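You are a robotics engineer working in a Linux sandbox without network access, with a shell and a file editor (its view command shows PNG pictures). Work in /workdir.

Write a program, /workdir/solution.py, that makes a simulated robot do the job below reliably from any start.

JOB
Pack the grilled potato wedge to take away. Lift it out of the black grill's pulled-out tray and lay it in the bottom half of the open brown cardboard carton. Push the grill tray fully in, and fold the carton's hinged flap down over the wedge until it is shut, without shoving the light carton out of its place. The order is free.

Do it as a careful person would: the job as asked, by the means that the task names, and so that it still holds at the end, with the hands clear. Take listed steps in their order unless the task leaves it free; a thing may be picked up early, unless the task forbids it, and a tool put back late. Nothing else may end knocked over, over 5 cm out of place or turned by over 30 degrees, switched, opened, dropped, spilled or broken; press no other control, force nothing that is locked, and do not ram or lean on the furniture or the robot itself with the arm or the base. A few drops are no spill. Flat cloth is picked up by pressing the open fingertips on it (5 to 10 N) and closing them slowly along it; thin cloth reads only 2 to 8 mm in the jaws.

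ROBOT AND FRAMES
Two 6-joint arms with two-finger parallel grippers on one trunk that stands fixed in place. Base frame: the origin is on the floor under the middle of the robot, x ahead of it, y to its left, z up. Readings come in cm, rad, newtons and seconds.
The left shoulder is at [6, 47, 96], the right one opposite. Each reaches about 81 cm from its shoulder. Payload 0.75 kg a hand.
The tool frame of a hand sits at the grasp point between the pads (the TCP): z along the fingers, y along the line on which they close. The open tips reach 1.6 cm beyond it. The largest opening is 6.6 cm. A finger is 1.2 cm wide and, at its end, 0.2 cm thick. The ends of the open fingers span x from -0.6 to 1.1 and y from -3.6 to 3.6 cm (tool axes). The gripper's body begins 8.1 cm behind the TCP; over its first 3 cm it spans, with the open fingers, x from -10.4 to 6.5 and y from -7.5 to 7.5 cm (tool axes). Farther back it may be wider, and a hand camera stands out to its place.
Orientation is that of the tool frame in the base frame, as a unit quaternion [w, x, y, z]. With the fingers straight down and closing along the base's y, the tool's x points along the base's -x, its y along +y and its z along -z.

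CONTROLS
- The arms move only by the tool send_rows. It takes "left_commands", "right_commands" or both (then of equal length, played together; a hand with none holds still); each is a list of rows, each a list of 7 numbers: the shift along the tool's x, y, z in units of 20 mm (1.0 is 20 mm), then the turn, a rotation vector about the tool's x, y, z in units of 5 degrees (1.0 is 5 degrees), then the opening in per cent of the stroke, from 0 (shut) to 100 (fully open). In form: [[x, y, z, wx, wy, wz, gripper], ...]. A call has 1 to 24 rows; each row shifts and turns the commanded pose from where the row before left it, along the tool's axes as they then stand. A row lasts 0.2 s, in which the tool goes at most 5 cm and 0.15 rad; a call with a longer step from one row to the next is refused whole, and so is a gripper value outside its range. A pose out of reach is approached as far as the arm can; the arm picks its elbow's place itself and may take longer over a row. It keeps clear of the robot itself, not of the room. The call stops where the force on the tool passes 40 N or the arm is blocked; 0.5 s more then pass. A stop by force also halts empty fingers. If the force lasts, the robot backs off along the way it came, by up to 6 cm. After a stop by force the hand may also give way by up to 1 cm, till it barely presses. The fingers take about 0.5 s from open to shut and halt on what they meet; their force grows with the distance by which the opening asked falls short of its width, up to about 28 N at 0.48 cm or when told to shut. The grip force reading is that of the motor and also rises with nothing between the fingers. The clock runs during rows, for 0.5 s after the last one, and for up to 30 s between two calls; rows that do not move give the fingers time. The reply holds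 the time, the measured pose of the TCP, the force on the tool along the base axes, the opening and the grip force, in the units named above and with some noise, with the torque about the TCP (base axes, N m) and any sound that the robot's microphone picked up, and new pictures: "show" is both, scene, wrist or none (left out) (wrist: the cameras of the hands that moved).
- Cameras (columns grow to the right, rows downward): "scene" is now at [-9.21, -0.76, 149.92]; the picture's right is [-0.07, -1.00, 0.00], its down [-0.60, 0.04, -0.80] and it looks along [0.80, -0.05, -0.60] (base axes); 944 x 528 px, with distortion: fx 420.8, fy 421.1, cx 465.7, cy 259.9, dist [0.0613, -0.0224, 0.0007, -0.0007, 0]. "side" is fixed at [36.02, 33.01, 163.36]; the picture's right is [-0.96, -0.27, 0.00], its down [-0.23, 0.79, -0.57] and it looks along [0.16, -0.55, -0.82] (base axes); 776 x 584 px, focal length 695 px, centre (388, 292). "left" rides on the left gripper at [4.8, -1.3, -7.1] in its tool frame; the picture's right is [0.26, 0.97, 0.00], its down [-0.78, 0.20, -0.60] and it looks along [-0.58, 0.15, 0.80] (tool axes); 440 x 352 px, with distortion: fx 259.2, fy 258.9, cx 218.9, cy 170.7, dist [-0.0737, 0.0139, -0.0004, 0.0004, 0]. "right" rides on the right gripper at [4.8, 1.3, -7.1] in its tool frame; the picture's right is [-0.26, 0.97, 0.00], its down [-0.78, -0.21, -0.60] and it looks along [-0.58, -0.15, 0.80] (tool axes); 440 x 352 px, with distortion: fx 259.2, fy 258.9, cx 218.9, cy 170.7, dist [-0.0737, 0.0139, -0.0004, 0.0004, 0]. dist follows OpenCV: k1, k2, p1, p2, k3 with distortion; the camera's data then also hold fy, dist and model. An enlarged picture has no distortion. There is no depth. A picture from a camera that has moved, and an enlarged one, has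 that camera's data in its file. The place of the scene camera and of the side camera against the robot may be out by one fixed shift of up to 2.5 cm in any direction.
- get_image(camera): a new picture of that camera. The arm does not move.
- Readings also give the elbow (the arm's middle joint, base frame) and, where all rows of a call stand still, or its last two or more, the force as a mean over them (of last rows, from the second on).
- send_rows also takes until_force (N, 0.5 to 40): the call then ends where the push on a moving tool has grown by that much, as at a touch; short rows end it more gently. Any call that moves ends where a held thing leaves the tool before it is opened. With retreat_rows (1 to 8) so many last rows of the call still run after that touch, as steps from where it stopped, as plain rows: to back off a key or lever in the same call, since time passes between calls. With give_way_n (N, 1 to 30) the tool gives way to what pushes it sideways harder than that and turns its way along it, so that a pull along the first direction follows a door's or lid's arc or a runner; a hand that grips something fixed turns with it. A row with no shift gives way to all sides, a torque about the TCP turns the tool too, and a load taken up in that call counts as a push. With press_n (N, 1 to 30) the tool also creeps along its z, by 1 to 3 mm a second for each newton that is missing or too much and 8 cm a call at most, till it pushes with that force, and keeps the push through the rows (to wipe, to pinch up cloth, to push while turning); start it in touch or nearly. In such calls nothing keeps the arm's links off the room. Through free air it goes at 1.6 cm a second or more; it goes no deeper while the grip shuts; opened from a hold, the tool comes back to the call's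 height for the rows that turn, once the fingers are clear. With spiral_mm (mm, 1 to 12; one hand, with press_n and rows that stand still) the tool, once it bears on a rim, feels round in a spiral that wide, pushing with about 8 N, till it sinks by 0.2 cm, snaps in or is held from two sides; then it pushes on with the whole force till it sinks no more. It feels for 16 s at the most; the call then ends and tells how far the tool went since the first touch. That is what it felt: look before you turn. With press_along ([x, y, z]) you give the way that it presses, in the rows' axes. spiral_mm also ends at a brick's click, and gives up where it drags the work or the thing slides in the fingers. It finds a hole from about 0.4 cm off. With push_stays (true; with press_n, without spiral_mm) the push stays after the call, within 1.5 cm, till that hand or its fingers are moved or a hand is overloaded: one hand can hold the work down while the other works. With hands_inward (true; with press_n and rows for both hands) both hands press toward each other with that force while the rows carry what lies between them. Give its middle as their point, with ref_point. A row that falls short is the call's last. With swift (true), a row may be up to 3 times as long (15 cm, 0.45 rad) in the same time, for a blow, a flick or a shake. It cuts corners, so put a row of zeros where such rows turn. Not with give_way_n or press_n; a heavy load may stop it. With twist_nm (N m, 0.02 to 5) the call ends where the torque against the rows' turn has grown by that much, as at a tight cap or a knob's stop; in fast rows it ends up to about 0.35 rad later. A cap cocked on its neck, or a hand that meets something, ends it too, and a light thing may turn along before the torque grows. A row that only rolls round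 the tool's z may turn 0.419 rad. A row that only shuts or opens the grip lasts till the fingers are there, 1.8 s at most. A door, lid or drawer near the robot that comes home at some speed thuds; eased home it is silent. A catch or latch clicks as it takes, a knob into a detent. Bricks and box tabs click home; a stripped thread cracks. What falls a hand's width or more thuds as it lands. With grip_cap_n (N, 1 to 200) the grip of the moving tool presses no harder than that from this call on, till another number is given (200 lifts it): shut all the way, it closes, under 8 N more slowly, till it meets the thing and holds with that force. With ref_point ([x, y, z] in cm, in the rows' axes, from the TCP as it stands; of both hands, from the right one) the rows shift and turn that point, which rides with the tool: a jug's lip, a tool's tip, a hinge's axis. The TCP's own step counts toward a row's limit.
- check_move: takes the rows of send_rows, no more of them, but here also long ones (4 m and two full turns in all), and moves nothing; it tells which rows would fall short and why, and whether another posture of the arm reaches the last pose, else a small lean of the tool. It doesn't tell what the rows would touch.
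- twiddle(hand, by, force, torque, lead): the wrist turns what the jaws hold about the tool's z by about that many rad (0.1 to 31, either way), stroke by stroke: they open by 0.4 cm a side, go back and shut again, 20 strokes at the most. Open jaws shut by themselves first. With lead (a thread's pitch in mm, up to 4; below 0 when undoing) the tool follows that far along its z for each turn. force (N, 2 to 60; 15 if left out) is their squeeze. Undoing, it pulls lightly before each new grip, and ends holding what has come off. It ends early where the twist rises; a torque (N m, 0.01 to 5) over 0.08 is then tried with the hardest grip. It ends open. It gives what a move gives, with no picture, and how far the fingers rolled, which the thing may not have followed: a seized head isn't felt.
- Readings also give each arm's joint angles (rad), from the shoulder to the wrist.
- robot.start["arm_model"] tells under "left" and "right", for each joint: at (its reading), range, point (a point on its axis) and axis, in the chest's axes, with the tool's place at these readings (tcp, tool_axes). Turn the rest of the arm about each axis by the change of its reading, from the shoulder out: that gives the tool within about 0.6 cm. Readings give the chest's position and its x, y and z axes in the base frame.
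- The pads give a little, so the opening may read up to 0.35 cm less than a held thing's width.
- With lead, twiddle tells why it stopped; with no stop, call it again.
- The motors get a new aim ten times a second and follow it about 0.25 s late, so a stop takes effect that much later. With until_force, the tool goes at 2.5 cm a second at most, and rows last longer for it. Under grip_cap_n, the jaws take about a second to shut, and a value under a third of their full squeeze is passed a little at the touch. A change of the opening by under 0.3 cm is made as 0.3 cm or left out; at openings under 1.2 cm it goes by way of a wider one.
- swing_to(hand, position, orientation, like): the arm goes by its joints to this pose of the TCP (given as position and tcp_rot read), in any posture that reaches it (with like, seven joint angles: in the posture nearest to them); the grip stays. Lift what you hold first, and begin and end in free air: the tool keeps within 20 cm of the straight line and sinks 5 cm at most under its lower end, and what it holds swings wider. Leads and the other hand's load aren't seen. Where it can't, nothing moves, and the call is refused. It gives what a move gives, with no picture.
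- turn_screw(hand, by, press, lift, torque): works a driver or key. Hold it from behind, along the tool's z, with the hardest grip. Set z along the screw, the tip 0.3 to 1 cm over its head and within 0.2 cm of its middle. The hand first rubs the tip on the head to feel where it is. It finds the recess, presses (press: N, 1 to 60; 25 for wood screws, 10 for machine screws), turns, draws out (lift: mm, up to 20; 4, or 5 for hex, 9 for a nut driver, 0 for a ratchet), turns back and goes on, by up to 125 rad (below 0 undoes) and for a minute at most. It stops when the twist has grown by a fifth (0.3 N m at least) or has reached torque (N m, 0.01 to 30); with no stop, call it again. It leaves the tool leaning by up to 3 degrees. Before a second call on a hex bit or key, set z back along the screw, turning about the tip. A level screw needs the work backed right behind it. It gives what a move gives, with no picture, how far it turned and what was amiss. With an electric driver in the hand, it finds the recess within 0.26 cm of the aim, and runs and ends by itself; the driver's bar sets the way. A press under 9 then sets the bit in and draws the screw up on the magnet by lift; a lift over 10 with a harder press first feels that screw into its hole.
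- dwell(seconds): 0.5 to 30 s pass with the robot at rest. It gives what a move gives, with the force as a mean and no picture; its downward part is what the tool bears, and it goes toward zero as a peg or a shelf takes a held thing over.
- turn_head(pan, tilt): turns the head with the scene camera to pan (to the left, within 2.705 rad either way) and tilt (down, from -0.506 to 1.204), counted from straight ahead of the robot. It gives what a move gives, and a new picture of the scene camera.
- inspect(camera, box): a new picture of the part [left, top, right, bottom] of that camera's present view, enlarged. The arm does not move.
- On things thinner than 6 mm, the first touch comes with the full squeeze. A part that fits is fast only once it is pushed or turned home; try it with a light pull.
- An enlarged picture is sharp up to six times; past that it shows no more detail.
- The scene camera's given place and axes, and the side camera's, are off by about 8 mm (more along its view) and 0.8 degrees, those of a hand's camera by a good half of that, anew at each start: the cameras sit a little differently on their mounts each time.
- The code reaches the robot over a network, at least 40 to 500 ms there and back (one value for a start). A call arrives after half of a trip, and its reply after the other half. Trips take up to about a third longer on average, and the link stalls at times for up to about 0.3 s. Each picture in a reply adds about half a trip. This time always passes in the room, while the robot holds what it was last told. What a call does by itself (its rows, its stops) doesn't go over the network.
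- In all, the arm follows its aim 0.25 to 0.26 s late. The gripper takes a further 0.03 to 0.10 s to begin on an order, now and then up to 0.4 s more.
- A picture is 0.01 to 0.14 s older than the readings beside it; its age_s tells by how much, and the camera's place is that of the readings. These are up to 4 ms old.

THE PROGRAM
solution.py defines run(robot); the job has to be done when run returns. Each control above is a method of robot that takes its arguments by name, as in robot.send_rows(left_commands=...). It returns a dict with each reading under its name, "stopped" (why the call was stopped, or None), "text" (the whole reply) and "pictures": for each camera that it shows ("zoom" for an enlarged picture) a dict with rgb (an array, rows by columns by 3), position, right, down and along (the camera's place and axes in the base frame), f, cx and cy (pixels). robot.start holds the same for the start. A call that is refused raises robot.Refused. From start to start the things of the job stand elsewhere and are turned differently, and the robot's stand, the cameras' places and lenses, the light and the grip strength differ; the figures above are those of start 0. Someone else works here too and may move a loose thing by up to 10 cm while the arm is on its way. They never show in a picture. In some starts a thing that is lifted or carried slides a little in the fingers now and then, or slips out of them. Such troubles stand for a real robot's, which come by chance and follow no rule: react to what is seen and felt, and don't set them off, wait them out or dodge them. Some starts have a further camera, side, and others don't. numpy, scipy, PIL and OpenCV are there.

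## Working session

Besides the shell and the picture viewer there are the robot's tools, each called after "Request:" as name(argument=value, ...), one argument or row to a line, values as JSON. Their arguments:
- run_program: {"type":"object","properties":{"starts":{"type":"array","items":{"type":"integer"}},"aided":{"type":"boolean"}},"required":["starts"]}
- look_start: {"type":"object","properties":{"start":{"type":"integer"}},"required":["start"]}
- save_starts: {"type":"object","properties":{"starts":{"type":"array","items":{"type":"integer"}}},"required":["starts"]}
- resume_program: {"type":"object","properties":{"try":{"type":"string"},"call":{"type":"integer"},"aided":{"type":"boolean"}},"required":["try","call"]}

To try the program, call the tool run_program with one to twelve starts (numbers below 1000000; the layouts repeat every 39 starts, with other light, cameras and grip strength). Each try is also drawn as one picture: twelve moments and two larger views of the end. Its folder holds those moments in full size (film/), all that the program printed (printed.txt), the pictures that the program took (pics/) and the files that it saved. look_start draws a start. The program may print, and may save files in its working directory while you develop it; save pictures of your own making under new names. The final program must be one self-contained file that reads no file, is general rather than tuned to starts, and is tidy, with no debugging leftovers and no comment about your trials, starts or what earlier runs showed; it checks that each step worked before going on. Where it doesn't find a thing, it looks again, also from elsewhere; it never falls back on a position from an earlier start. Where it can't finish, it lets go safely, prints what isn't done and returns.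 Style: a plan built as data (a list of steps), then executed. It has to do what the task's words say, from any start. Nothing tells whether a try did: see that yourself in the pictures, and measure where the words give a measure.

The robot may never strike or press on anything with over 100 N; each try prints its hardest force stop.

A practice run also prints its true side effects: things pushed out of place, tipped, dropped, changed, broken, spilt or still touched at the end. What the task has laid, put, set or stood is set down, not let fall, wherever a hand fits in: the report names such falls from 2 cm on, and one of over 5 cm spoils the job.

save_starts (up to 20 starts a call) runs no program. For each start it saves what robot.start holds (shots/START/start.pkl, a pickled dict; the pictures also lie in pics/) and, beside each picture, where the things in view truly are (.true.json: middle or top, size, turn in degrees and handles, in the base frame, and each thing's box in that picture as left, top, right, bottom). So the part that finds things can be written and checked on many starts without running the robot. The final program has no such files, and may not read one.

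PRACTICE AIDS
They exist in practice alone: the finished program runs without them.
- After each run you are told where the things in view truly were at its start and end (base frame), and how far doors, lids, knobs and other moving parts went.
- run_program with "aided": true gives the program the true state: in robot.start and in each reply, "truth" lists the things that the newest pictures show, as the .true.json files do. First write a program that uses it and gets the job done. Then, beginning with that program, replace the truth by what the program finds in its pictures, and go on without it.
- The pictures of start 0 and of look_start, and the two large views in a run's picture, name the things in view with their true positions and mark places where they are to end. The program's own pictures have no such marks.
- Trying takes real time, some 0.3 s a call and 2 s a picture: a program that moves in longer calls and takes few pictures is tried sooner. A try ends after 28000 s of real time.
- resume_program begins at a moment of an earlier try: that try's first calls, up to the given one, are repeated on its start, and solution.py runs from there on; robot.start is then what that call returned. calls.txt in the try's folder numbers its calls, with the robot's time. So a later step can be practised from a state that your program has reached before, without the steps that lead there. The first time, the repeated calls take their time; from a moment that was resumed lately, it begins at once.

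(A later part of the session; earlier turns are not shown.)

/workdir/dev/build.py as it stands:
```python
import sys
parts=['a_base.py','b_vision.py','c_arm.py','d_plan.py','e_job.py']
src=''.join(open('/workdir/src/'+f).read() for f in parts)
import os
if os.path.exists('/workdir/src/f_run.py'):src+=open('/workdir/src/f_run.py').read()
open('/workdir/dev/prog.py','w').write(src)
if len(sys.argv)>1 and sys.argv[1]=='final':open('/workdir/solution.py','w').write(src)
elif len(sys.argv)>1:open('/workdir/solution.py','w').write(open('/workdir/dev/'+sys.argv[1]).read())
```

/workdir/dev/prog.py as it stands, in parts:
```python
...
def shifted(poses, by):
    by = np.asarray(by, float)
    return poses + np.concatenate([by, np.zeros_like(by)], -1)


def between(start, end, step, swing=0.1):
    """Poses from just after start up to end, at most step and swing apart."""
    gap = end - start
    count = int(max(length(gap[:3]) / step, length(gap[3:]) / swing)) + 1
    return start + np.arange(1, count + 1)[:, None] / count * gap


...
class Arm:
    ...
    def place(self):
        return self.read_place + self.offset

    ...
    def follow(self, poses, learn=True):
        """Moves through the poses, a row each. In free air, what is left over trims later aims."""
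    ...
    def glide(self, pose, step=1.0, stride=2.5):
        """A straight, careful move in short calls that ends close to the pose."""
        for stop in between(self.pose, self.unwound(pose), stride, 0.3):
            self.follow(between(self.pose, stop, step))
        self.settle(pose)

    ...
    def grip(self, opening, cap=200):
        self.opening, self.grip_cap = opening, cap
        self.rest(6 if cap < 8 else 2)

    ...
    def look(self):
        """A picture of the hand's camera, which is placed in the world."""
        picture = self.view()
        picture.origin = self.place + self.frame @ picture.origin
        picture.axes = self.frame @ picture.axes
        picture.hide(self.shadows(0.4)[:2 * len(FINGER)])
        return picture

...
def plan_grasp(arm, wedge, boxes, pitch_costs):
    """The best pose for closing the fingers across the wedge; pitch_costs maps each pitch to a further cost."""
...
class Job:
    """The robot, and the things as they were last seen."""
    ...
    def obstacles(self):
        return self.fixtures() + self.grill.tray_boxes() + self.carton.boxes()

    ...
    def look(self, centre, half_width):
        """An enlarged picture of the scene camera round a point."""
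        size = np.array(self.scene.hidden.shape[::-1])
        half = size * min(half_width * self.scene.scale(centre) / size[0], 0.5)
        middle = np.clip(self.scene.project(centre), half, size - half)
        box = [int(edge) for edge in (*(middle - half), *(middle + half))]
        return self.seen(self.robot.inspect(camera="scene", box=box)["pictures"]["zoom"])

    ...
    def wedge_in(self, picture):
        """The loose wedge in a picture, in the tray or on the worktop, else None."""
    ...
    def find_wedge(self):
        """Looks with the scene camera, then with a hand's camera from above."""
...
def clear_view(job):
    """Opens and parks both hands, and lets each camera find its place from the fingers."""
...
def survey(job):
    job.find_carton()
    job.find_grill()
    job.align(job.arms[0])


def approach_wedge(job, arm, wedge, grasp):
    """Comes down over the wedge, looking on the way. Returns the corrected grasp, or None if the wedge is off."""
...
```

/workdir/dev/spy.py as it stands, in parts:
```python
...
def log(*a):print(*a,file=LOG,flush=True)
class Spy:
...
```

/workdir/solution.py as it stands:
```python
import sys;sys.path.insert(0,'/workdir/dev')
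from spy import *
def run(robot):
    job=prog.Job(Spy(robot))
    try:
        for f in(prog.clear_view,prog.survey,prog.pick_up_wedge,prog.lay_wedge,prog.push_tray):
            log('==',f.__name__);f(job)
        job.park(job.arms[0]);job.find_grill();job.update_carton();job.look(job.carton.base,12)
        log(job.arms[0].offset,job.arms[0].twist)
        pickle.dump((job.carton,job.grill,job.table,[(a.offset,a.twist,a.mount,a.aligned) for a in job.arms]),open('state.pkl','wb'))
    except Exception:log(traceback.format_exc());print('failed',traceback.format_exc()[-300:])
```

Request:
run_program(
  starts=[5],
  aided=true,
)

```text
start 5: the program ran to its end; ended at 60 s after 47 calls; force stops 0; side effects: potato wedge was let fall 4 cm into its place; picture: runs/008_start5/film.png
truly, at the start (base frame, cm): potato wedge middle [43.3, -39.1, 82.7], turned 0.0 degrees; burger box top [33.9, -6.5, 80.2], turned 24.0 degrees; grill tray middle [40.2, -35.2, 82.2], slid to 17.0 (shut 0.0, open 19.0); burger box lid middle [29.3, 3.8, 89.0], turned to 110.2 degrees (shut 0.0, open 165.0); mince toast middle [43.0, 77.0, 97.8], turned -20.0 degrees; glass plate middle [43.0, 77.0, 96.7], turned -90.0 degrees; baking tray middle [53.5, 77.5, 96.2], turned 0.0 degrees; party grill middle [61.5, -34.0, 84.6], turned -86.0 degrees; tongs middle [62.1, 77.9, 97.5], turned -20.0 degrees; white cheese piece middle [38.0, 20.0, 81.5], turned -90.0 degrees; food box middle [62.8, 78.5, 98.9], turned 0.0 degrees; burger box middle [33.9, -6.5, 81.8], turned 24.0 degrees; olive tongs middle [66.6, 20.4, 90.7], turned -85.0 degrees; tongs arm middle [64.1, 79.6, 97.4], turned to -0.0 degrees (shut 0.0, open 15.0)
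truly, at the end (base frame, cm): potato wedge middle [40.9, -30.9, 82.7], turned 11.0 degrees; burger box top [33.9, -6.5, 80.2], turned 24.0 degrees; grill tray middle [40.6, -35.2, 82.2], slid to 16.68 (shut 0.0, open 19.0); burger box lid middle [29.3, 3.8, 89.0], turned to 110.2 degrees (shut 0.0, open 165.0); burger box middle [33.9, -6.5, 81.8], turned 24.0 degrees; party grill middle [61.5, -34.0, 84.6], turned -86.0 degrees; grill plug middle [31.6, -15.5, 59.3], turned -124.0 degrees; waffle iron lid middle [63.2, -3.5, 86.5], turned to -0.0 degrees (shut 0.0, open 84.0); waffle iron middle [62.8, -3.5, 83.0], turned -90.0 degrees; grill cord middle [55.2, -38.6, 58.5]; waffle iron plug middle [33.8, -1.5, 55.1], turned 115.0 degrees; white cheese piece middle [38.0, 20.0, 81.5], turned -90.0 degrees; baking tray middle [53.5, 77.5, 96.2], turned 0.0 degrees; waffle iron cord middle [61.3, -5.5, 56.5]
truly, parts that move: grill tray slides from 0 (shut) to 190 (open) mm: 170 at the start, 166.8 to 170 on the way, 166.8 at the end; burger box lid turns from 0 (shut) to 165 (open) degrees: 110.2 at the start, 110.2 to 110.2 on the way, 110.2 at the end; tongs arm turns from 0 (shut) to 15 (open) degrees: -0 at the start, -0 to -0 on the way, -0 at the end; waffle iron lid turns from 0 (shut) to 84 (open) degrees: -0 at the start, -0 to -0 on the way, -0 at the end
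failed ~~~~~~~^^^^^^^^^^^^^^^^^^^^^^^^
  File "/workdir/dev/prog.py", line 723, in send
    raise Setback(f"the {self.side} arm was stopped: {reply['stopped']}")
prog.Setback: the right arm was stopped: stopped in row 7 (right hand): the held thing left the tool; the commanded pose is now the measured one
```

```bash
cd /workdir; cut -c1-200 runs/008_start5/log.txt
```

```text
  #0 start wedge.centre=[43.3, -39.1, 82.7] floor.top=[33.9, -6.5, 80.2] floor.yaw=24.0 x lid.now=110.2  tray.now=17.0
== clear_view
  #1 1.1 r n2 [ 33.19 -33.6  113.93] F [-0.  0. -0.] w 6.6 0.1  
  #2 3.6 r n10 [ 34.92 -54.09 115.57] F [ 9. -3.  9.] w 6.6 0.1  
  #3 4.4 r n1 [ 34.88 -54.18 115.53] F [ 6. -3.  9.] w 6.6 0.0  
> finger_offset ([ 0.27  0.6  -0.59], 0.95) [0.1s]
  #4 5.5 l n2 [ 39.72  47.06 113.46] F [ 1. -1.  2.] w 6.6 0.0  
  #5 8.1 l n10 [ 35.01  44.01 115.81] F [8. 0. 8.] w 6.6 0.1  
  #6 8.8 l n1 [ 35.01  44.03 115.77] F [8. 0. 8.] w 6.6 0.2  
> finger_offset ([ 0.02 -0.33  0.84], 0.83) [0.1s]
== survey
  #7 turn_head
  #8 inspect
> search_carton CartonFit(Carton([34.36 -7.53 80.14], 5.13, 1.93), [-0.  0. -0.], 0.75, 0.96) [1.6s]
  #9 turn_head
> locate_grill (Grill([ 49.48 -36.    80.14], 0.07, 0.00), 0.75) [0.3s]
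  #10 inspect
> locate_grill (Grill([ 49.46 -35.98  80.14], 0.07, 0.00), 0.85) [0.1s]
> tray_travel (17.30, 0.22) [0.0s]
  #11 14.6 r n2 [ 34.86 -54.15 115.49] F [ 3. -4.  3.] w 6.6 0.1  
> plan_view [ 26.08  -6.76 107.91   1.05   0.     0.  ] [0.0s]
  #12 16.9 r n9 [ 31.75 -37.02 113.04] F [ -4.  -6. -11.] w 6.6 0.0  
  #13 19.1 r n8 [ 28.52 -21.8  110.47] F [ -5. -10. -11.] w 6.6 0.1  
  #14 21.3 r n8 [ 26.15  -6.69 107.63] F [-10. -19. -13.] w 6.6 0.2  
  #15 22.1 r n1 [ 26.21  -6.64 108.06] F [ -2.  -5. -10.] w 6.6 0.0  
  #16 inspect
> carton_stays True [0.2s]
  #17 23.2 r n1 [ 26.23  -6.68 108.12] F [-2. -3. -8.] w 6.6 0.0  
> sight_carton CartonFit(Carton([34.35 -7.92 79.68], 5.12, 1.93), [ 0.02 -0.02 -0.04], 0.84, 0.94) [0.2s]
== pick_up_wedge
  #18 inspect
> carton_stays True [0.2s]
  #19 inspect
> wedge_in Wedge([ 43.36 -39.91  82.14], 3.13, 6.76) [0.0s]
> plan_grasp (Move([ 43.66 -39.91  83.74  -0.01   0.    -0.  ], [-0.  0.  1.], 4.80, 0.00, 0.05), 0.00, 0.00) [0.3s]
  #20 27.3 r n2 [ 26.27  -6.67 108.29] F [-1.  0. -6.] w 6.6 0.1  
  #21 30.1 r n11 [ 35.29 -24.45 100.93] F [13. 11.  4.] w 6.6 0.0  
  #22 32.7 r n10 [ 43.5  -40.25  94.42] F [-14.  -2.  -1.] w 6.6 0.0  
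  #23 33.5 r n1 [ 43.57 -40.3   94.43] F [-14.  -1.  -1.] w 6.6 0.0  
> wedge_in Wedge([ 42.92 -38.77  82.14], 3.14, 6.44) [0.0s]
  #24 34.7 r n2 [ 43.73 -40.27  94.42] F [-6. -2.  1.] w 4.8 0.0  
  #25 35.7 r n2 [ 43.46 -39.91  92.61] F [4. 0. 6.] w 4.8 0.1  
  #26 36.6 r n2 [ 43.4  -39.55  90.73] F [ 3. -0.  6.] w 4.8 0.1  
  #27 37.6 r n2 [ 43.25 -39.08  88.83] F [ 4. -0.  7.] w 4.8 0.0  
  #28 38.4 r n1 [ 43.23 -39.08  88.79] F [3. 0. 6.] w 4.8 0.1  
> wedge_in Wedge([ 42.98 -38.89  82.14], -3.14, 6.40) [0.0s]
  #29 39.4 r n2 [ 43.23 -39.11  87.46] F [4. 2. 6.] w 4.8 0.1  
  #30 40.3 r n2 [ 43.28 -39.28  86.2 ] F [3. 2. 6.] w 4.8 0.1  
  #31 41.1 r n1 [ 43.27 -39.29  86.17] F [3. 2. 6.] w 4.8 0.0  
> wedge_in Wedge([ 42.97 -38.94  82.14], -3.14, 6.39) [0.0s]
> approach_wedge Move([ 43.25 -38.95  83.74  -0.01   0.    -0.  ], [-0.  0.  1.], 4.80, 0.00, 0.05) [0.1s]
  #32 42.1 r n2 [ 43.24 -39.32  84.92] F [3. 1. 6.] w 4.8 0.1  
  #33 42.9 r n1 [ 43.17 -39.32  84.59] F [4. 1. 6.] w 4.8 0.1  
  #34 43.6 r n1 [ 43.12 -39.33  84.32] F [4. 1. 5.] w 4.8 0.0  
  #35 44.4 r n1 [ 43.12 -39.33  84.04] F [4. 0. 6.] w 4.8 0.1  
  #36 45.2 r n1 [ 43.07 -39.34  83.77] F [ 5. -0.  6.] w 4.8 0.1  
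  #37 45.9 r n1 [ 43.03 -39.33  83.67] F [ 0. -0.  9.] w 4.8 0.0  
  #38 46.7 r n1 [ 43.24 -39.31  83.67] F [ 2.  1. 14.] w 4.77 0.0   wedge.centre=[43.5, -39.1, 82.7]  tray.now=16.83
  #39 47.5 r n1 [ 43.35 -39.32  83.65] F [-3. -1. 15.] w 4.77 0.0   wedge.centre=[43.6, -39.1, 82.7]  tray.now=16.69
  #40 48.2 r n1 [ 43.38 -39.31  83.76] F [-7. -4. -6.] w 4.8 0.0    tray.now=16.68
> feel 1.27 [0.0s]
  #41 52.4 r n6 [ 43.64 -39.34  84.  ] F [-0. -0. -0.] w 1.34 3.5   wedge.centre=[43.6, -39.2, 82.8]
  #42 53.4 r n2 [ 43.68 -39.28  85.18] F [ -3.   0. -11.] w 1.32 2.8   wedge.centre=[43.7, -39.2, 83.9]
  #43 54.1 r n1 [ 43.58 -39.38  85.41] F [15.  2. -5.] w 1.32 2.5   wedge.centre=[43.6, -39.3, 84.1]
  #44 55.1 r n2 [ 43.42 -39.29  87.04] F [ -1.  -1. -10.] w 1.32 2.2   wedge.centre=[43.4, -39.2, 85.7]
  #45 56.2 r n2 [ 43.21 -39.29  88.47] F [ 2. -0. -7.] w 1.3 2.3   wedge.centre=[43.2, -39.2, 87.1]
== lay_wedge
  #46 inspect wedge.centre=[43.2, -39.2, 87.2]
> carton_stays True [0.2s]
  #47 59.7 r n9 [ 39.85 -26.75  88.6 ] F [6. 4. 2.] w 0.0 26.5 stopped in row 7 (right hand): the held thing left the tool; the commanded pose is now the measured one ['stopped in row 7 (right hand): 
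Traceback (most recent call last):
  File "solution.py", line 7, in run
    log('==',f.__name__);f(job)
                         ~^^^^^
  File "/workdir/dev/prog.py", line 1151, in lay_wedge
    job.travel(arm, laying.backed(arm, 7))
    ~~~~~~~~~~^^^^^^^^^^^^^^^^^^^^^^^^^^^^
  File "/workdir/dev/prog.py", line 946, in travel
    arm.travel(pose, self.obstacles(), self.top, self.load if arm.holding else ())
    ~~~~~~~~~~^^^^^^^^^^^^^^^^^^^^^^^^^^^^^^^^^^^^^^^^^^^^^^^^^^^^^^^^^^^^^^^^^^^^
  File "/workdir/dev/prog.py", line 814, in travel
    self.follow(part)
    ~~~~~~~~~~~^^^^^^
  File "/workdir/dev/prog.py", line 750, in follow
    self.send(rows[first:first + 24])
    ~~~~~~~~~^^^^^^^^^^^^^^^^^^^^^^^^
  File "/workdir/dev/prog.py", line 723, in send
    raise Setback(f"the {self.side} arm was stopped: {reply['stopped']}")
prog.Setback: the right arm was stopped: stopped in row 7 (right hand): the held thing left the tool; the commanded pose is now the measured one
```

```bash
cd /workdir; cat > dev/x2.py <<'E'
import sys;sys.path.insert(0,'/workdir/dev')
from spy import *
from prog import *
def run(robot):
    job=prog.Job(Spy(robot));arm=job.arms[0]
    try:
        prog.clear_view(job);prog.survey(job)
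        for press,cap in((0.3,5),(0.0,5),(0.5,4),(0.3,6),(0.3,3)):
            t=TRUTH['potato wedge'];w=job.wedge_in(arm.look()) or job.find_wedge()
            grasp,pitch,shift=prog.plan_grasp(arm,w,job.obstacles(),{0.0:0})
            g=prog.approach_wedge(job,arm,w,grasp)
            if g is None:print('no');continue
            above=shifted(g.pose,1.5*Z);arm.glide(above);start=arm.place;reached=[0]
            for k in range(1,14):
                arm.follow(shifted(above,-Z*k*.25)[None],learn=False);reached.append(start[2]-arm.place[2])
                if k*.25-reached[-1]>0.12 and reached[-1]-reached[-2]<0.1:break
            over=k*.25-reached[-1]
            if press>over:arm.follow(shifted(above,-Z*(reached[-1]+press))[None],learn=False)
            if press==0:arm.way[:]=0;arm.follow(shifted(above,-Z*(reached[-1]))[None],learn=False)
            z0=arm.place[2];arm.grip(0,cap);out=[(round(arm.place[2]-z0,2),arm.width)]
            floor=arm.pose;arm.glide(shifted(floor,1.8*Z));P=arm.pose;out.append((round(arm.read_place[2]-TRUTH['potato wedge']['centre'][2],2),arm.width))
            try:
                for k in range(3):
                    for d in(-2*X,2*Y,-2*Y,0*X):arm.follow(between(arm.pose,shifted(P,d),2))
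                    out.append((round(arm.read_place[2]-TRUTH['potato wedge']['centre'][2],2),arm.width))
                arm.glide(shifted(floor,0.2*Z))
            except Setback as e:out.append('LOST')
            print(press,cap,round(over,2),' '.join(f'{o[0]:.2f}/{o[1]}' if o!='LOST' else o for o in out),TRUTH['potato wedge'].get('tilt'),TRUTH['potato wedge']['size'])
            arm.grip(4.8);arm.glide(shifted(floor,8*Z))
    except Exception:log(traceback.format_exc());print('failed',traceback.format_exc()[-300:])
E
python3 dev/build.py x2.py
```

```text
(no output)
```

Request:
run_program(
  starts=[5,3,2,13],
  aided=true,
)

```text
start 5: the program ran to its end; ended at 51 s after 40 calls; force stops 0; side effects: none; picture: runs/009_start5/film.png
truly, at the start (base frame, cm): potato wedge middle [43.3, -39.1, 82.7], turned 0.0 degrees; burger box top [33.9, -6.5, 80.2], turned 24.0 degrees; grill tray middle [40.2, -35.2, 82.2], slid to 17.0 (shut 0.0, open 19.0); burger box lid middle [29.3, 3.8, 89.0], turned to 110.2 degrees (shut 0.0, open 165.0); mince toast middle [43.0, 77.0, 97.8], turned -20.0 degrees; glass plate middle [43.0, 77.0, 96.7], turned -90.0 degrees; baking tray middle [53.5, 77.5, 96.2], turned 0.0 degrees; party grill middle [61.5, -34.0, 84.6], turned -86.0 degrees; tongs middle [62.1, 77.9, 97.5], turned -20.0 degrees; white cheese piece middle [38.0, 20.0, 81.5], turned -90.0 degrees; food box middle [62.8, 78.5, 98.9], turned 0.0 degrees; burger box middle [33.9, -6.5, 81.8], turned 24.0 degrees; olive tongs middle [66.6, 20.4, 90.7], turned -85.0 degrees; tongs arm middle [64.1, 79.6, 97.4], turned to -0.0 degrees (shut 0.0, open 15.0)
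truly, at the end (base frame, cm): potato wedge middle [43.3, -38.8, 82.7], turned -1.0 degrees; burger box top [33.9, -6.5, 80.2], turned 24.0 degrees; grill tray middle [40.4, -35.2, 82.2], slid to 16.89 (shut 0.0, open 19.0); burger box lid middle [29.3, 3.8, 89.0], turned to 110.2 degrees (shut 0.0, open 165.0); party grill middle [61.5, -34.0, 84.6], turned -86.0 degrees; grill cord middle [55.2, -38.6, 58.5]; burger box middle [33.9, -6.5, 81.8], turned 24.0 degrees; grill plug middle [31.6, -15.5, 59.3], turned -143.0 degrees; waffle iron lid middle [63.2, -3.5, 86.5], turned to -0.0 degrees (shut 0.0, open 84.0); waffle iron middle [62.8, -3.5, 83.0], turned -90.0 degrees; white cheese piece middle [38.0, 20.0, 81.5], turned -90.0 degrees; baking tray middle [53.5, 77.5, 96.2], turned 0.0 degrees
truly, parts that move: grill tray slides from 0 (shut) to 190 (open) mm: 170 at the start, 168.3 to 170 on the way, 168.9 at the end; burger box lid turns from 0 (shut) to 165 (open) degrees: 110.2 at the start, 110.2 to 110.2 on the way, 110.2 at the end; tongs arm turns from 0 (shut) to 15 (open) degrees: -0 at the start, -0 to -0 on the way, -0 at the end; waffle iron lid turns from 0 (shut) to 84 (open) degrees: -0 at the start, -0 to -0 on the way, -0 at the end
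failed ~~~~~~~^^^^^^^^^^^^^^^^^^^^^^^^
  File "/workdir/dev/prog.py", line 723, in send
    raise Setback(f"the {self.side} arm was stopped: {reply['stopped']}")
prog.Setback: the right arm was stopped: stopped in row 2 (right hand): the held thing left the tool; the commanded pose is now the measured one

start 3: the program ran to its end; ended at 63 s after 39 calls; force stops 0; side effects: none; picture: runs/009_start3/film.png
truly, at the start (base frame, cm): potato wedge middle [35.9, -35.5, 82.7], turned 27.0 degrees; burger box top [31.7, 5.8, 80.2], turned 14.0 degrees; grill tray middle [35.2, -35.2, 82.2], slid to 17.0 (shut 0.0, open 19.0); burger box lid middle [29.1, 16.8, 89.0], turned to 110.2 degrees (shut 0.0, open 165.0); burger box middle [31.7, 5.8, 81.8], turned 14.0 degrees; party grill middle [56.5, -34.0, 84.6], turned -86.0 degrees; pail lid middle [60.8, 13.4, 95.9], turned -90.0 degrees; waffle iron lid middle [58.2, -3.5, 86.5], turned to -0.0 degrees (shut 0.0, open 84.0); olive tongs arm middle [59.7, 18.5, 88.8], turned to -0.0 degrees (shut 0.0, open 7.0); waffle iron middle [57.8, -3.5, 83.0], turned -90.0 degrees; olive tongs middle [61.6, 20.4, 90.7], turned -85.0 degrees; olives pail middle [61.0, 16.8, 87.5], turned -28.0 degrees
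truly, at the end (base frame, cm): potato wedge middle [36.0, -35.5, 82.7], turned 21.0 degrees; burger box top [31.7, 5.8, 80.2], turned 14.0 degrees; grill tray middle [35.5, -35.2, 82.2], slid to 16.75 (shut 0.0, open 19.0); burger box lid middle [29.1, 16.8, 89.0], turned to 110.2 degrees (shut 0.0, open 165.0); party grill middle [56.5, -34.0, 84.6], turned -86.0 degrees; mince toast middle [38.0, 77.0, 97.8], turned -20.0 degrees; glass plate middle [38.0, 77.0, 96.7], turned -90.0 degrees; waffle iron lid middle [58.2, -3.5, 86.5], turned to -0.0 degrees (shut 0.0, open 84.0); waffle iron middle [57.8, -3.5, 83.0], turned -90.0 degrees; baking tray middle [48.5, 77.5, 96.2], turned 0.0 degrees; burger box middle [31.7, 5.8, 81.8], turned 14.0 degrees; roast peppers jar middle [57.2, 74.0, 136.6], turned -20.0 degrees; olive tongs middle [61.6, 20.4, 90.7], turned -85.0 degrees; tongs middle [57.2, 77.9, 97.5], turned -20.0 degrees; olive tongs arm middle [59.7, 18.5, 88.8], turned to -0.0 degrees (shut 0.0, open 7.0); pail lid middle [60.8, 13.4, 95.9], turned -90.0 degrees
truly, parts that move: grill tray slides from 0 (shut) to 190 (open) mm: 170 at the start, 166.9 to 170 on the way, 167.5 at the end; burger box lid turns from 0 (shut) to 165 (open) degrees: 110.2 at the start, 110.2 to 110.2 on the way, 110.2 at the end; waffle iron lid turns from 0 (shut) to 84 (open) degrees: -0 at the start, -0 to -0 on the way, -0 at the end; olive tongs arm turns from 0 (shut) to 7 (open) degrees: -0 at the start, -0 to -0 on the way, -0 at the end
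failed ~~~~~~~^^^^^^^^^^^^^^^^^^^^^^^^
  File "/workdir/dev/prog.py", line 723, in send
    raise Setback(f"the {self.side} arm was stopped: {reply['stopped']}")
prog.Setback: the right arm was stopped: stopped in row 2 (right hand): the held thing left the tool; the commanded pose is now the measured one

start 2: the program ran to its end; ended at 57 s after 41 calls; force stops 0; side effects: none; picture: runs/009_start2/film.png
truly, at the start (base frame, cm): potato wedge middle [41.9, -36.8, 82.7], turned -65.0 degrees; burger box top [41.5, 3.3, 80.2], turned 89.0 degrees; grill tray middle [40.2, -35.2, 82.2], slid to 17.0 (shut 0.0, open 19.0); burger box lid middle [30.2, 3.6, 89.0], turned to 110.2 degrees (shut 0.0, open 165.0); burger box middle [41.5, 3.3, 81.8], turned 89.0 degrees; party grill middle [61.5, -34.0, 84.6], turned -86.0 degrees; white cheese piece middle [38.0, 20.0, 81.5], turned -90.0 degrees; waffle iron lid middle [63.2, -3.5, 86.5], turned to -0.0 degrees (shut 0.0, open 84.0); pail lid middle [65.8, 13.4, 95.9], turned -90.0 degrees; waffle iron middle [62.8, -3.5, 83.0], turned -90.0 degrees; olive tongs arm middle [64.7, 18.5, 88.8], turned to -0.0 degrees (shut 0.0, open 7.0)
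truly, at the end (base frame, cm): potato wedge middle [42.2, -37.3, 82.7], turned -63.0 degrees; burger box top [41.5, 3.3, 80.2], turned 89.0 degrees; grill tray middle [42.0, -35.1, 82.2], slid to 15.23 (shut 0.0, open 19.0); burger box lid middle [30.2, 3.6, 89.0], turned to 110.2 degrees (shut 0.0, open 165.0); party grill middle [61.5, -34.0, 84.6], turned -86.0 degrees; grill cord middle [55.2, -38.6, 58.5]; grill plug middle [31.6, -15.5, 59.3], turned -123.0 degrees; waffle iron lid middle [63.2, -3.5, 86.5], turned to -0.0 degrees (shut 0.0, open 84.0); waffle iron middle [62.8, -3.5, 83.0], turned -90.0 degrees; burger box middle [41.5, 3.3, 81.8], turned 89.0 degrees; white cheese piece middle [38.0, 20.0, 81.5], turned -90.0 degrees; baking tray middle [53.5, 77.5, 96.2], turned 0.0 degrees; roast peppers jar middle [62.2, 74.0, 136.6], turned -20.0 degrees
truly, parts that move: grill tray slides from 0 (shut) to 190 (open) mm: 170 at the start, 152.3 to 170 on the way, 152.3 at the end; burger box lid turns from 0 (shut) to 165 (open) degrees: 110.2 at the start, 110.2 to 110.2 on the way, 110.2 at the end; waffle iron lid turns from 0 (shut) to 84 (open) degrees: -0 at the start, -0 to -0 on the way, -0 at the end; olive tongs arm turns from 0 (shut) to 7 (open) degrees: -0 at the start, -0 to -0 on the way, -0 at the end; grill switch turns from -26 (shut) to 26 (open) degrees: -26 at the start, -26 to -26 on the way, -26 at the end
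failed ~~~~~~~^^^^^^^^^^^^^^^^^^^^^^^^
  File "/workdir/dev/prog.py", line 723, in send
    raise Setback(f"the {self.side} arm was stopped: {reply['stopped']}")
prog.Setback: the right arm was stopped: stopped in row 2 (right hand): the held thing left the tool; the commanded pose is now the measured one

start 13: the program ran to its end; ended at 59 s after 39 calls; force stops 0; side effects: none; picture: runs/009_start13/film.png
truly, at the start (base frame, cm): potato wedge middle [34.5, -42.0, 82.7], turned 54.0 degrees; burger box top [31.9, -10.7, 80.2], turned -41.0 degrees; grill tray middle [35.2, -40.2, 82.2], slid to 17.0 (shut 0.0, open 19.0); burger box lid middle [39.2, -2.1, 89.0], turned to 110.2 degrees (shut 0.0, open 165.0); mince toast middle [38.0, 72.0, 97.8], turned -20.0 degrees; glass plate middle [38.0, 72.0, 96.7], turned -90.0 degrees; baking tray middle [48.5, 72.5, 96.2], turned 0.0 degrees; party grill middle [56.5, -39.0, 84.6], turned -86.0 degrees; tongs middle [57.2, 72.9, 97.5], turned -20.0 degrees; food box middle [57.8, 73.5, 98.9], turned 0.0 degrees; tongs arm middle [59.2, 74.5, 97.4], turned to -0.0 degrees (shut 0.0, open 15.0); burger box middle [31.9, -10.7, 81.8], turned -41.0 degrees; olive tongs middle [61.6, 15.4, 90.7], turned -85.0 degrees; white cheese piece middle [33.0, 15.0, 81.5], turned -90.0 degrees; pail handle middle [27.4, 71.5, 75.2], turned to -0.0 degrees (shut 0.0, open 234.0); olive tongs arm middle [59.7, 13.5, 88.8], turned to -0.0 degrees (shut 0.0, open 7.0)
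truly, at the end (base frame, cm): potato wedge middle [34.8, -41.7, 82.7], turned 52.0 degrees; burger box top [31.9, -10.7, 80.2], turned -41.0 degrees; grill tray middle [36.0, -40.2, 82.2], slid to 16.28 (shut 0.0, open 19.0); burger box lid middle [39.2, -2.1, 89.0], turned to 110.2 degrees (shut 0.0, open 165.0); party grill middle [56.5, -39.0, 84.6], turned -86.0 degrees; burger box middle [31.9, -10.7, 81.8], turned -41.0 degrees; baking tray middle [48.5, 72.5, 96.2], turned 0.0 degrees; roast peppers jar middle [57.2, 69.0, 136.6], turned -20.0 degrees; tongs middle [57.2, 72.9, 97.5], turned -20.0 degrees; waffle iron lid middle [58.2, -8.5, 86.5], turned to -0.0 degrees (shut 0.0, open 84.0); waffle iron middle [57.8, -8.5, 83.0], turned -90.0 degrees; food box middle [57.8, 73.5, 98.9], turned 0.0 degrees; tongs arm middle [59.2, 74.5, 97.4], turned to -0.0 degrees (shut 0.0, open 15.0); white cheese piece middle [33.0, 15.0, 81.5], turned -90.0 degrees
truly, parts that move: grill tray slides from 0 (shut) to 190 (open) mm: 170 at the start, 162.7 to 170 on the way, 162.8 at the end; burger box lid turns from 0 (shut) to 165 (open) degrees: 110.2 at the start, 110.2 to 110.2 on the way, 110.2 at the end; tongs arm turns from 0 (shut) to 15 (open) degrees: -0 at the start, -0 to -0 on the way, -0 at the end; pail handle turns from 0 (shut) to 234 (open) degrees: -0 at the start, -0 to -0 on the way, -0 at the end; olive tongs arm turns from 0 (shut) to 7 (open) degrees: -0 at the start, -0 to -0 on the way, -0 at the end; grill switch turns from -26 (shut) to 26 (open) degrees: -26 at the start, -26 to -26 on the way, -26 at the end; waffle iron lid turns from 0 (shut) to 84 (open) degrees: -0 at the start, -0 to -0 on the way, -0 at the end
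failed ~~~~~~~^^^^^^^^^^^^^^^^^^^^^^^^
  File "/workdir/dev/prog.py", line 723, in send
    raise Setback(f"the {self.side} arm was stopped: {reply['stopped']}")
prog.Setback: the right arm was stopped: stopped in row 2 (right hand): the held thing left the tool; the commanded pose is now the measured one
```

```bash
cd /workdir; ls; ls runs | tail -20; wc -l src/*.py dev/*.py; cat src/a_base.py
```

```text
dev
pics
runs
shots
solution.py
src
start0
004_start13
004_start5
005_start5
006_start0
006_start1
006_start2
006_start3
006_start4
006_start5
006_start6
006_start7
006_start8
006_start9
007_start0
007_start5
008_start5
009_start13
009_start2
009_start3
009_start5
   240 src/a_base.py
   313 src/b_vision.py
   262 src/c_arm.py
    92 src/d_plan.py
   275 src/e_job.py
     8 dev/build.py
    88 dev/fit0.py
    33 dev/kin.py
    57 dev/lib0.py
    14 dev/mont.py
  1182 dev/prog.py
    42 dev/spy.py
    17 dev/summ.py
    25 dev/t_feat.py
    52 dev/t_finger.py
    26 dev/t_grill0.py
    29 dev/t_hand.py
    19 dev/t_lag.py
    32 dev/t_shape.py
    18 dev/t_vis.py
    26 dev/util.py
    11 dev/x1.py
    30 dev/x2.py
  2891 total
"""Pack a potato wedge: lay it in the carton, push the grill tray in, fold the flap shut.

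Lengths are in cm and angles in rad. The world is the base frame as the scene camera sees it; each
arm learns how its own readings differ from that. A hand pose is six numbers: the place of the TCP,
the yaw of the tool's -x, and the lean of the fingers (a horizontal vector as long as the angle).
"""
import itertools
from dataclasses import dataclass, replace
from typing import Callable

import cv2
import numpy as np
from scipy.ndimage import map_coordinates
from scipy.optimize import least_squares
from scipy.spatial.transform import Rotation

X, Y, Z = np.eye(3)
FINGERS_DOWN = np.diag([-1.0, 1.0, -1.0])


class Setback(Exception):
    """A step did not go as planned; the message says what was seen or felt."""


# ---------------------------------------------------------------------------------------- geometry

def turn(vector):
    """Rotation matrices from rotation vectors."""
    vector = np.asarray(vector, float)
    return Rotation.from_rotvec(vector.reshape(-1, 3)).as_matrix().reshape(vector.shape + (3,))


def about(axis, angle):
    return turn(np.asarray(angle, float)[..., None] * axis)


def wrap(angle):
    return (angle + np.pi) % (2 * np.pi) - np.pi


def heading(yaw):
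    return np.stack([np.cos(yaw), np.sin(yaw), np.zeros_like(yaw)], -1)


def bearing(vector):
    return np.arctan2(vector[..., 1], vector[..., 0])


def length(vector):
    return np.linalg.norm(vector, axis=-1)


def choices(*options):
    """Every combination of the options, as one array for each of them."""
    return np.array(list(itertools.product(*options)), float).T


def frames(poses):
    """The tool's axes, as columns, for hand poses."""
    lean = np.stack([poses[..., 5], -poses[..., 4], np.zeros_like(poses[..., 4])], -1)
    return turn(lean) @ about(Z, poses[..., 3]) @ FINGERS_DOWN


def pose_of(place, frame):
    fingers = frame[:, 2]
    across = max(length(fingers[:2]), 1e-9)
    lean = fingers[:2] / across * np.arctan2(across, -fingers[2])
    upright = turn([lean[1], -lean[0], 0]).T @ frame
    return np.r_[place, bearing(-upright[:, 0]), lean]


def poses_at(place, yaw, pitch, roll, point):
    """Poses that put a point of the tool at a place; pitch leans along the yaw, roll across it."""
    lean = pitch[:, None] * heading(yaw) + roll[:, None] * heading(yaw + np.pi / 2)
    poses = np.c_[np.broadcast_to(place, lean.shape), yaw, lean[:, :2]]
    poses[:, :3] -= frames(poses) @ point
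    return poses


def shifted(poses, by):
    by = np.asarray(by, float)
    return poses + np.concatenate([by, np.zeros_like(by)], -1)


def between(start, end, step, swing=0.1):
    """Poses from just after start up to end, at most step and swing apart."""
    gap = end - start
    count = int(max(length(gap[:3]) / step, length(gap[3:]) / swing)) + 1
    return start + np.arange(1, count + 1)[:, None] / count * gap


@dataclass(frozen=True)
class Box:
    """Something to keep the hand away from. Fingers may touch a box that is ground."""
    centre: np.ndarray
    axes: np.ndarray
    half: np.ndarray
    margin: float
    ground: bool = False

    @classmethod
    def spanning(cls, origin, axes, low, high, margin, ground=False):
        low, high = np.array(low, float), np.array(high, float)
        return cls(origin + axes @ (low + high) / 2, axes, np.abs(high - low) / 2, margin, ground)

    def distance(self, points):
        excess = np.abs((points - self.centre) @ self.axes) - self.half
        return length(np.maximum(excess, 0)) + np.minimum(excess.max(-1), 0)


# -------------------------------------------------------------------------------------- the things

@dataclass(frozen=True)
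class Carton:
    """A clamshell of two tapered halves. Yaw points from the hinge to the front wall."""
    base: np.ndarray
    yaw: float
    flap: float

    FLOOR, RIM, HEIGHT, CORNER = 5.5, 6.5, 3.6, 0.7
    HINGE, FLAP_MIDDLE, FLAP_TOP, FLAP_DEPTH = 6.62, 6.7, 5.65, 3.45
    TAB_HALF, TAB_START, TAB_END = 1.85, 12.9, 14.4
    THICKNESS = 0.25

    @property
    def axes(self):
        return about(Z, self.yaw)

    @property
    def hinge(self):
        return self.base + self.axes @ [-self.HINGE, 0, self.HEIGHT]

    @property
    def flap_axes(self):
        """Columns: away from the hinge, along the hinge, out of the flap's top."""
        return self.axes @ about(Y, -self.flap)

    @property
    def middle(self):
        return (self.base + self.hinge + self.flap_axes @ [self.FLAP_MIDDLE, 0, self.FLAP_DEPTH]) / 2

    @classmethod
    def rounded_square(cls, half, height):
        arc = heading(np.linspace(0, np.pi / 2, 4)) * cls.CORNER + [half - cls.CORNER, half - cls.CORNER, height]
        return np.concatenate([arc * [a, b, 1] for a in (1, -1) for b in (1, -1)])

    def hulls(self):
        """Corner points of the bottom half, the flap and its tab."""
        bottom = np.r_[self.rounded_square(self.FLOOR, 0), self.rounded_square(self.RIM, self.HEIGHT)]
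        flap = np.r_[self.rounded_square(self.RIM, 0), self.rounded_square(self.FLAP_TOP, self.FLAP_DEPTH)]
        tab = choices((self.TAB_START, self.TAB_END), (-self.TAB_HALF, self.TAB_HALF), (0.1, 0.25)).T
        hinge, flap_axes = self.hinge, self.flap_axes
        return [self.base + bottom @ self.axes.T,
                hinge + (flap + self.FLAP_MIDDLE * X) @ flap_axes.T,
                hinge + tab @ flap_axes.T]

    @classmethod
    def walls(cls, origin, axes, lower, upper, height, margin):
        slant = np.arctan2(upper - lower, height)
        half = np.array([0.1, max(lower, upper) - 0.3, np.hypot(upper - lower, height) / 2])
        sides = [axes @ about(Z, quarter * np.pi / 2) for quarter in range(4)]
        return [Box(origin + side @ [(lower + upper) / 2, 0, height / 2], side @ about(Y, slant), half, margin)
                for side in sides]

    def bottom_boxes(self, margin=1.8):
        return self.walls(self.base, self.axes, self.FLOOR, self.RIM, self.HEIGHT, margin)

    def flap_boxes(self, margin=2.2):
        """The flap's top, its tab and its four walls."""
        axes, top = self.flap_axes, self.FLAP_TOP
        centre = self.hinge + axes[:, 0] * self.FLAP_MIDDLE
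        return [Box.spanning(centre, axes, (-top, -top, self.FLAP_DEPTH - 0.2), (top, top, self.FLAP_DEPTH), margin),
                Box.spanning(self.hinge, axes, (self.TAB_START, -self.TAB_HALF, 0),
                             (self.TAB_END, self.TAB_HALF, 0.3), margin),
                *self.walls(centre, axes, self.RIM, top, self.FLAP_DEPTH, margin)]

    def boxes(self):
        return self.bottom_boxes() + self.flap_boxes()

    def adjusted(self, change):
        return Carton(self.base + change[:3], self.yaw + change[3], self.flap + change[4])

    def differs(self, other):
        """How far, roughly, any part lies from the same part of the other."""
        return max(length(a - b).max() for a, b in zip(self.hulls(), other.hulls()))


@dataclass(frozen=True)
class Grill:
    """Front is the foot of the middle of its front face, yaw points inward, out is the tray's travel."""
    front: np.ndarray
    yaw: float
    out: float = 0.0

    HALF_WIDTH, DEPTH, HEIGHT, SLOT = 19.8, 24.7, 9.2, 6.2
    RUNNER = (0.1, 17.55, 5.0)
    TRAY_HALF, TRAY_FLOOR, TRAY_RIM, TRAY_WALL, TRAY_LIP = 18.0, 2.0, 3.4, 1.7, 2.8

    @property
    def axes(self):
        return about(Z, self.yaw)

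    def local(self, point):
        return (point - self.front) @ self.axes

    def at(self, inward, left, up):
        return self.front + self.axes @ [inward, left, up]

    def box(self, low, high, margin, ground=False):
        return Box.spanning(self.front, self.axes, low, high, margin, ground)

    def body_boxes(self):
        """The housing round its slot, and the row of appliances on its left."""
        wide, half = self.HALF_WIDTH, self.TRAY_HALF
        return [self.box((0, -wide, self.SLOT), (self.DEPTH, wide, self.HEIGHT), 1.8),
                self.box((0, half, 0), (self.DEPTH, wide, self.HEIGHT), 1.5),
                self.box((0, -half, 0), (self.DEPTH, -wide, self.HEIGHT), 1.5),
                self.box((1, wide, 0), (self.DEPTH, wide + 21, self.HEIGHT), 1.5),
                self.box((10, wide + 20, 0), (self.DEPTH + 6, wide + 48, 24), 2.0)]

    def tray_boxes(self):
        half, wall, rim = self.TRAY_HALF, -self.out - self.TRAY_WALL, self.TRAY_RIM
        return [self.box((wall, -half, 0), (5, half, self.TRAY_FLOOR), 1.5, ground=True),
                self.box((wall, half - 0.4, 0), (0, half + 0.2, rim), 0.8),
                self.box((wall, 0.4 - half, 0), (0, -half - 0.2, rim), 0.8),
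                self.box((-self.out - self.TRAY_LIP, -half, 0), (wall + 0.4, half, rim), 0.8)]

    def in_tray(self, point):
        inward, left, _ = self.local(point)
        return -self.out - self.TRAY_WALL < inward < 4 and abs(left) < self.TRAY_HALF


@dataclass(frozen=True)
class Wedge:
    """Foot is the point on its support under its middle; seen is how much of its length showed."""
    foot: np.ndarray
    yaw: float
    seen: float

    LENGTH, HALF_WIDTH, HALF_HEIGHT = 6.8, 0.85, 0.6
```

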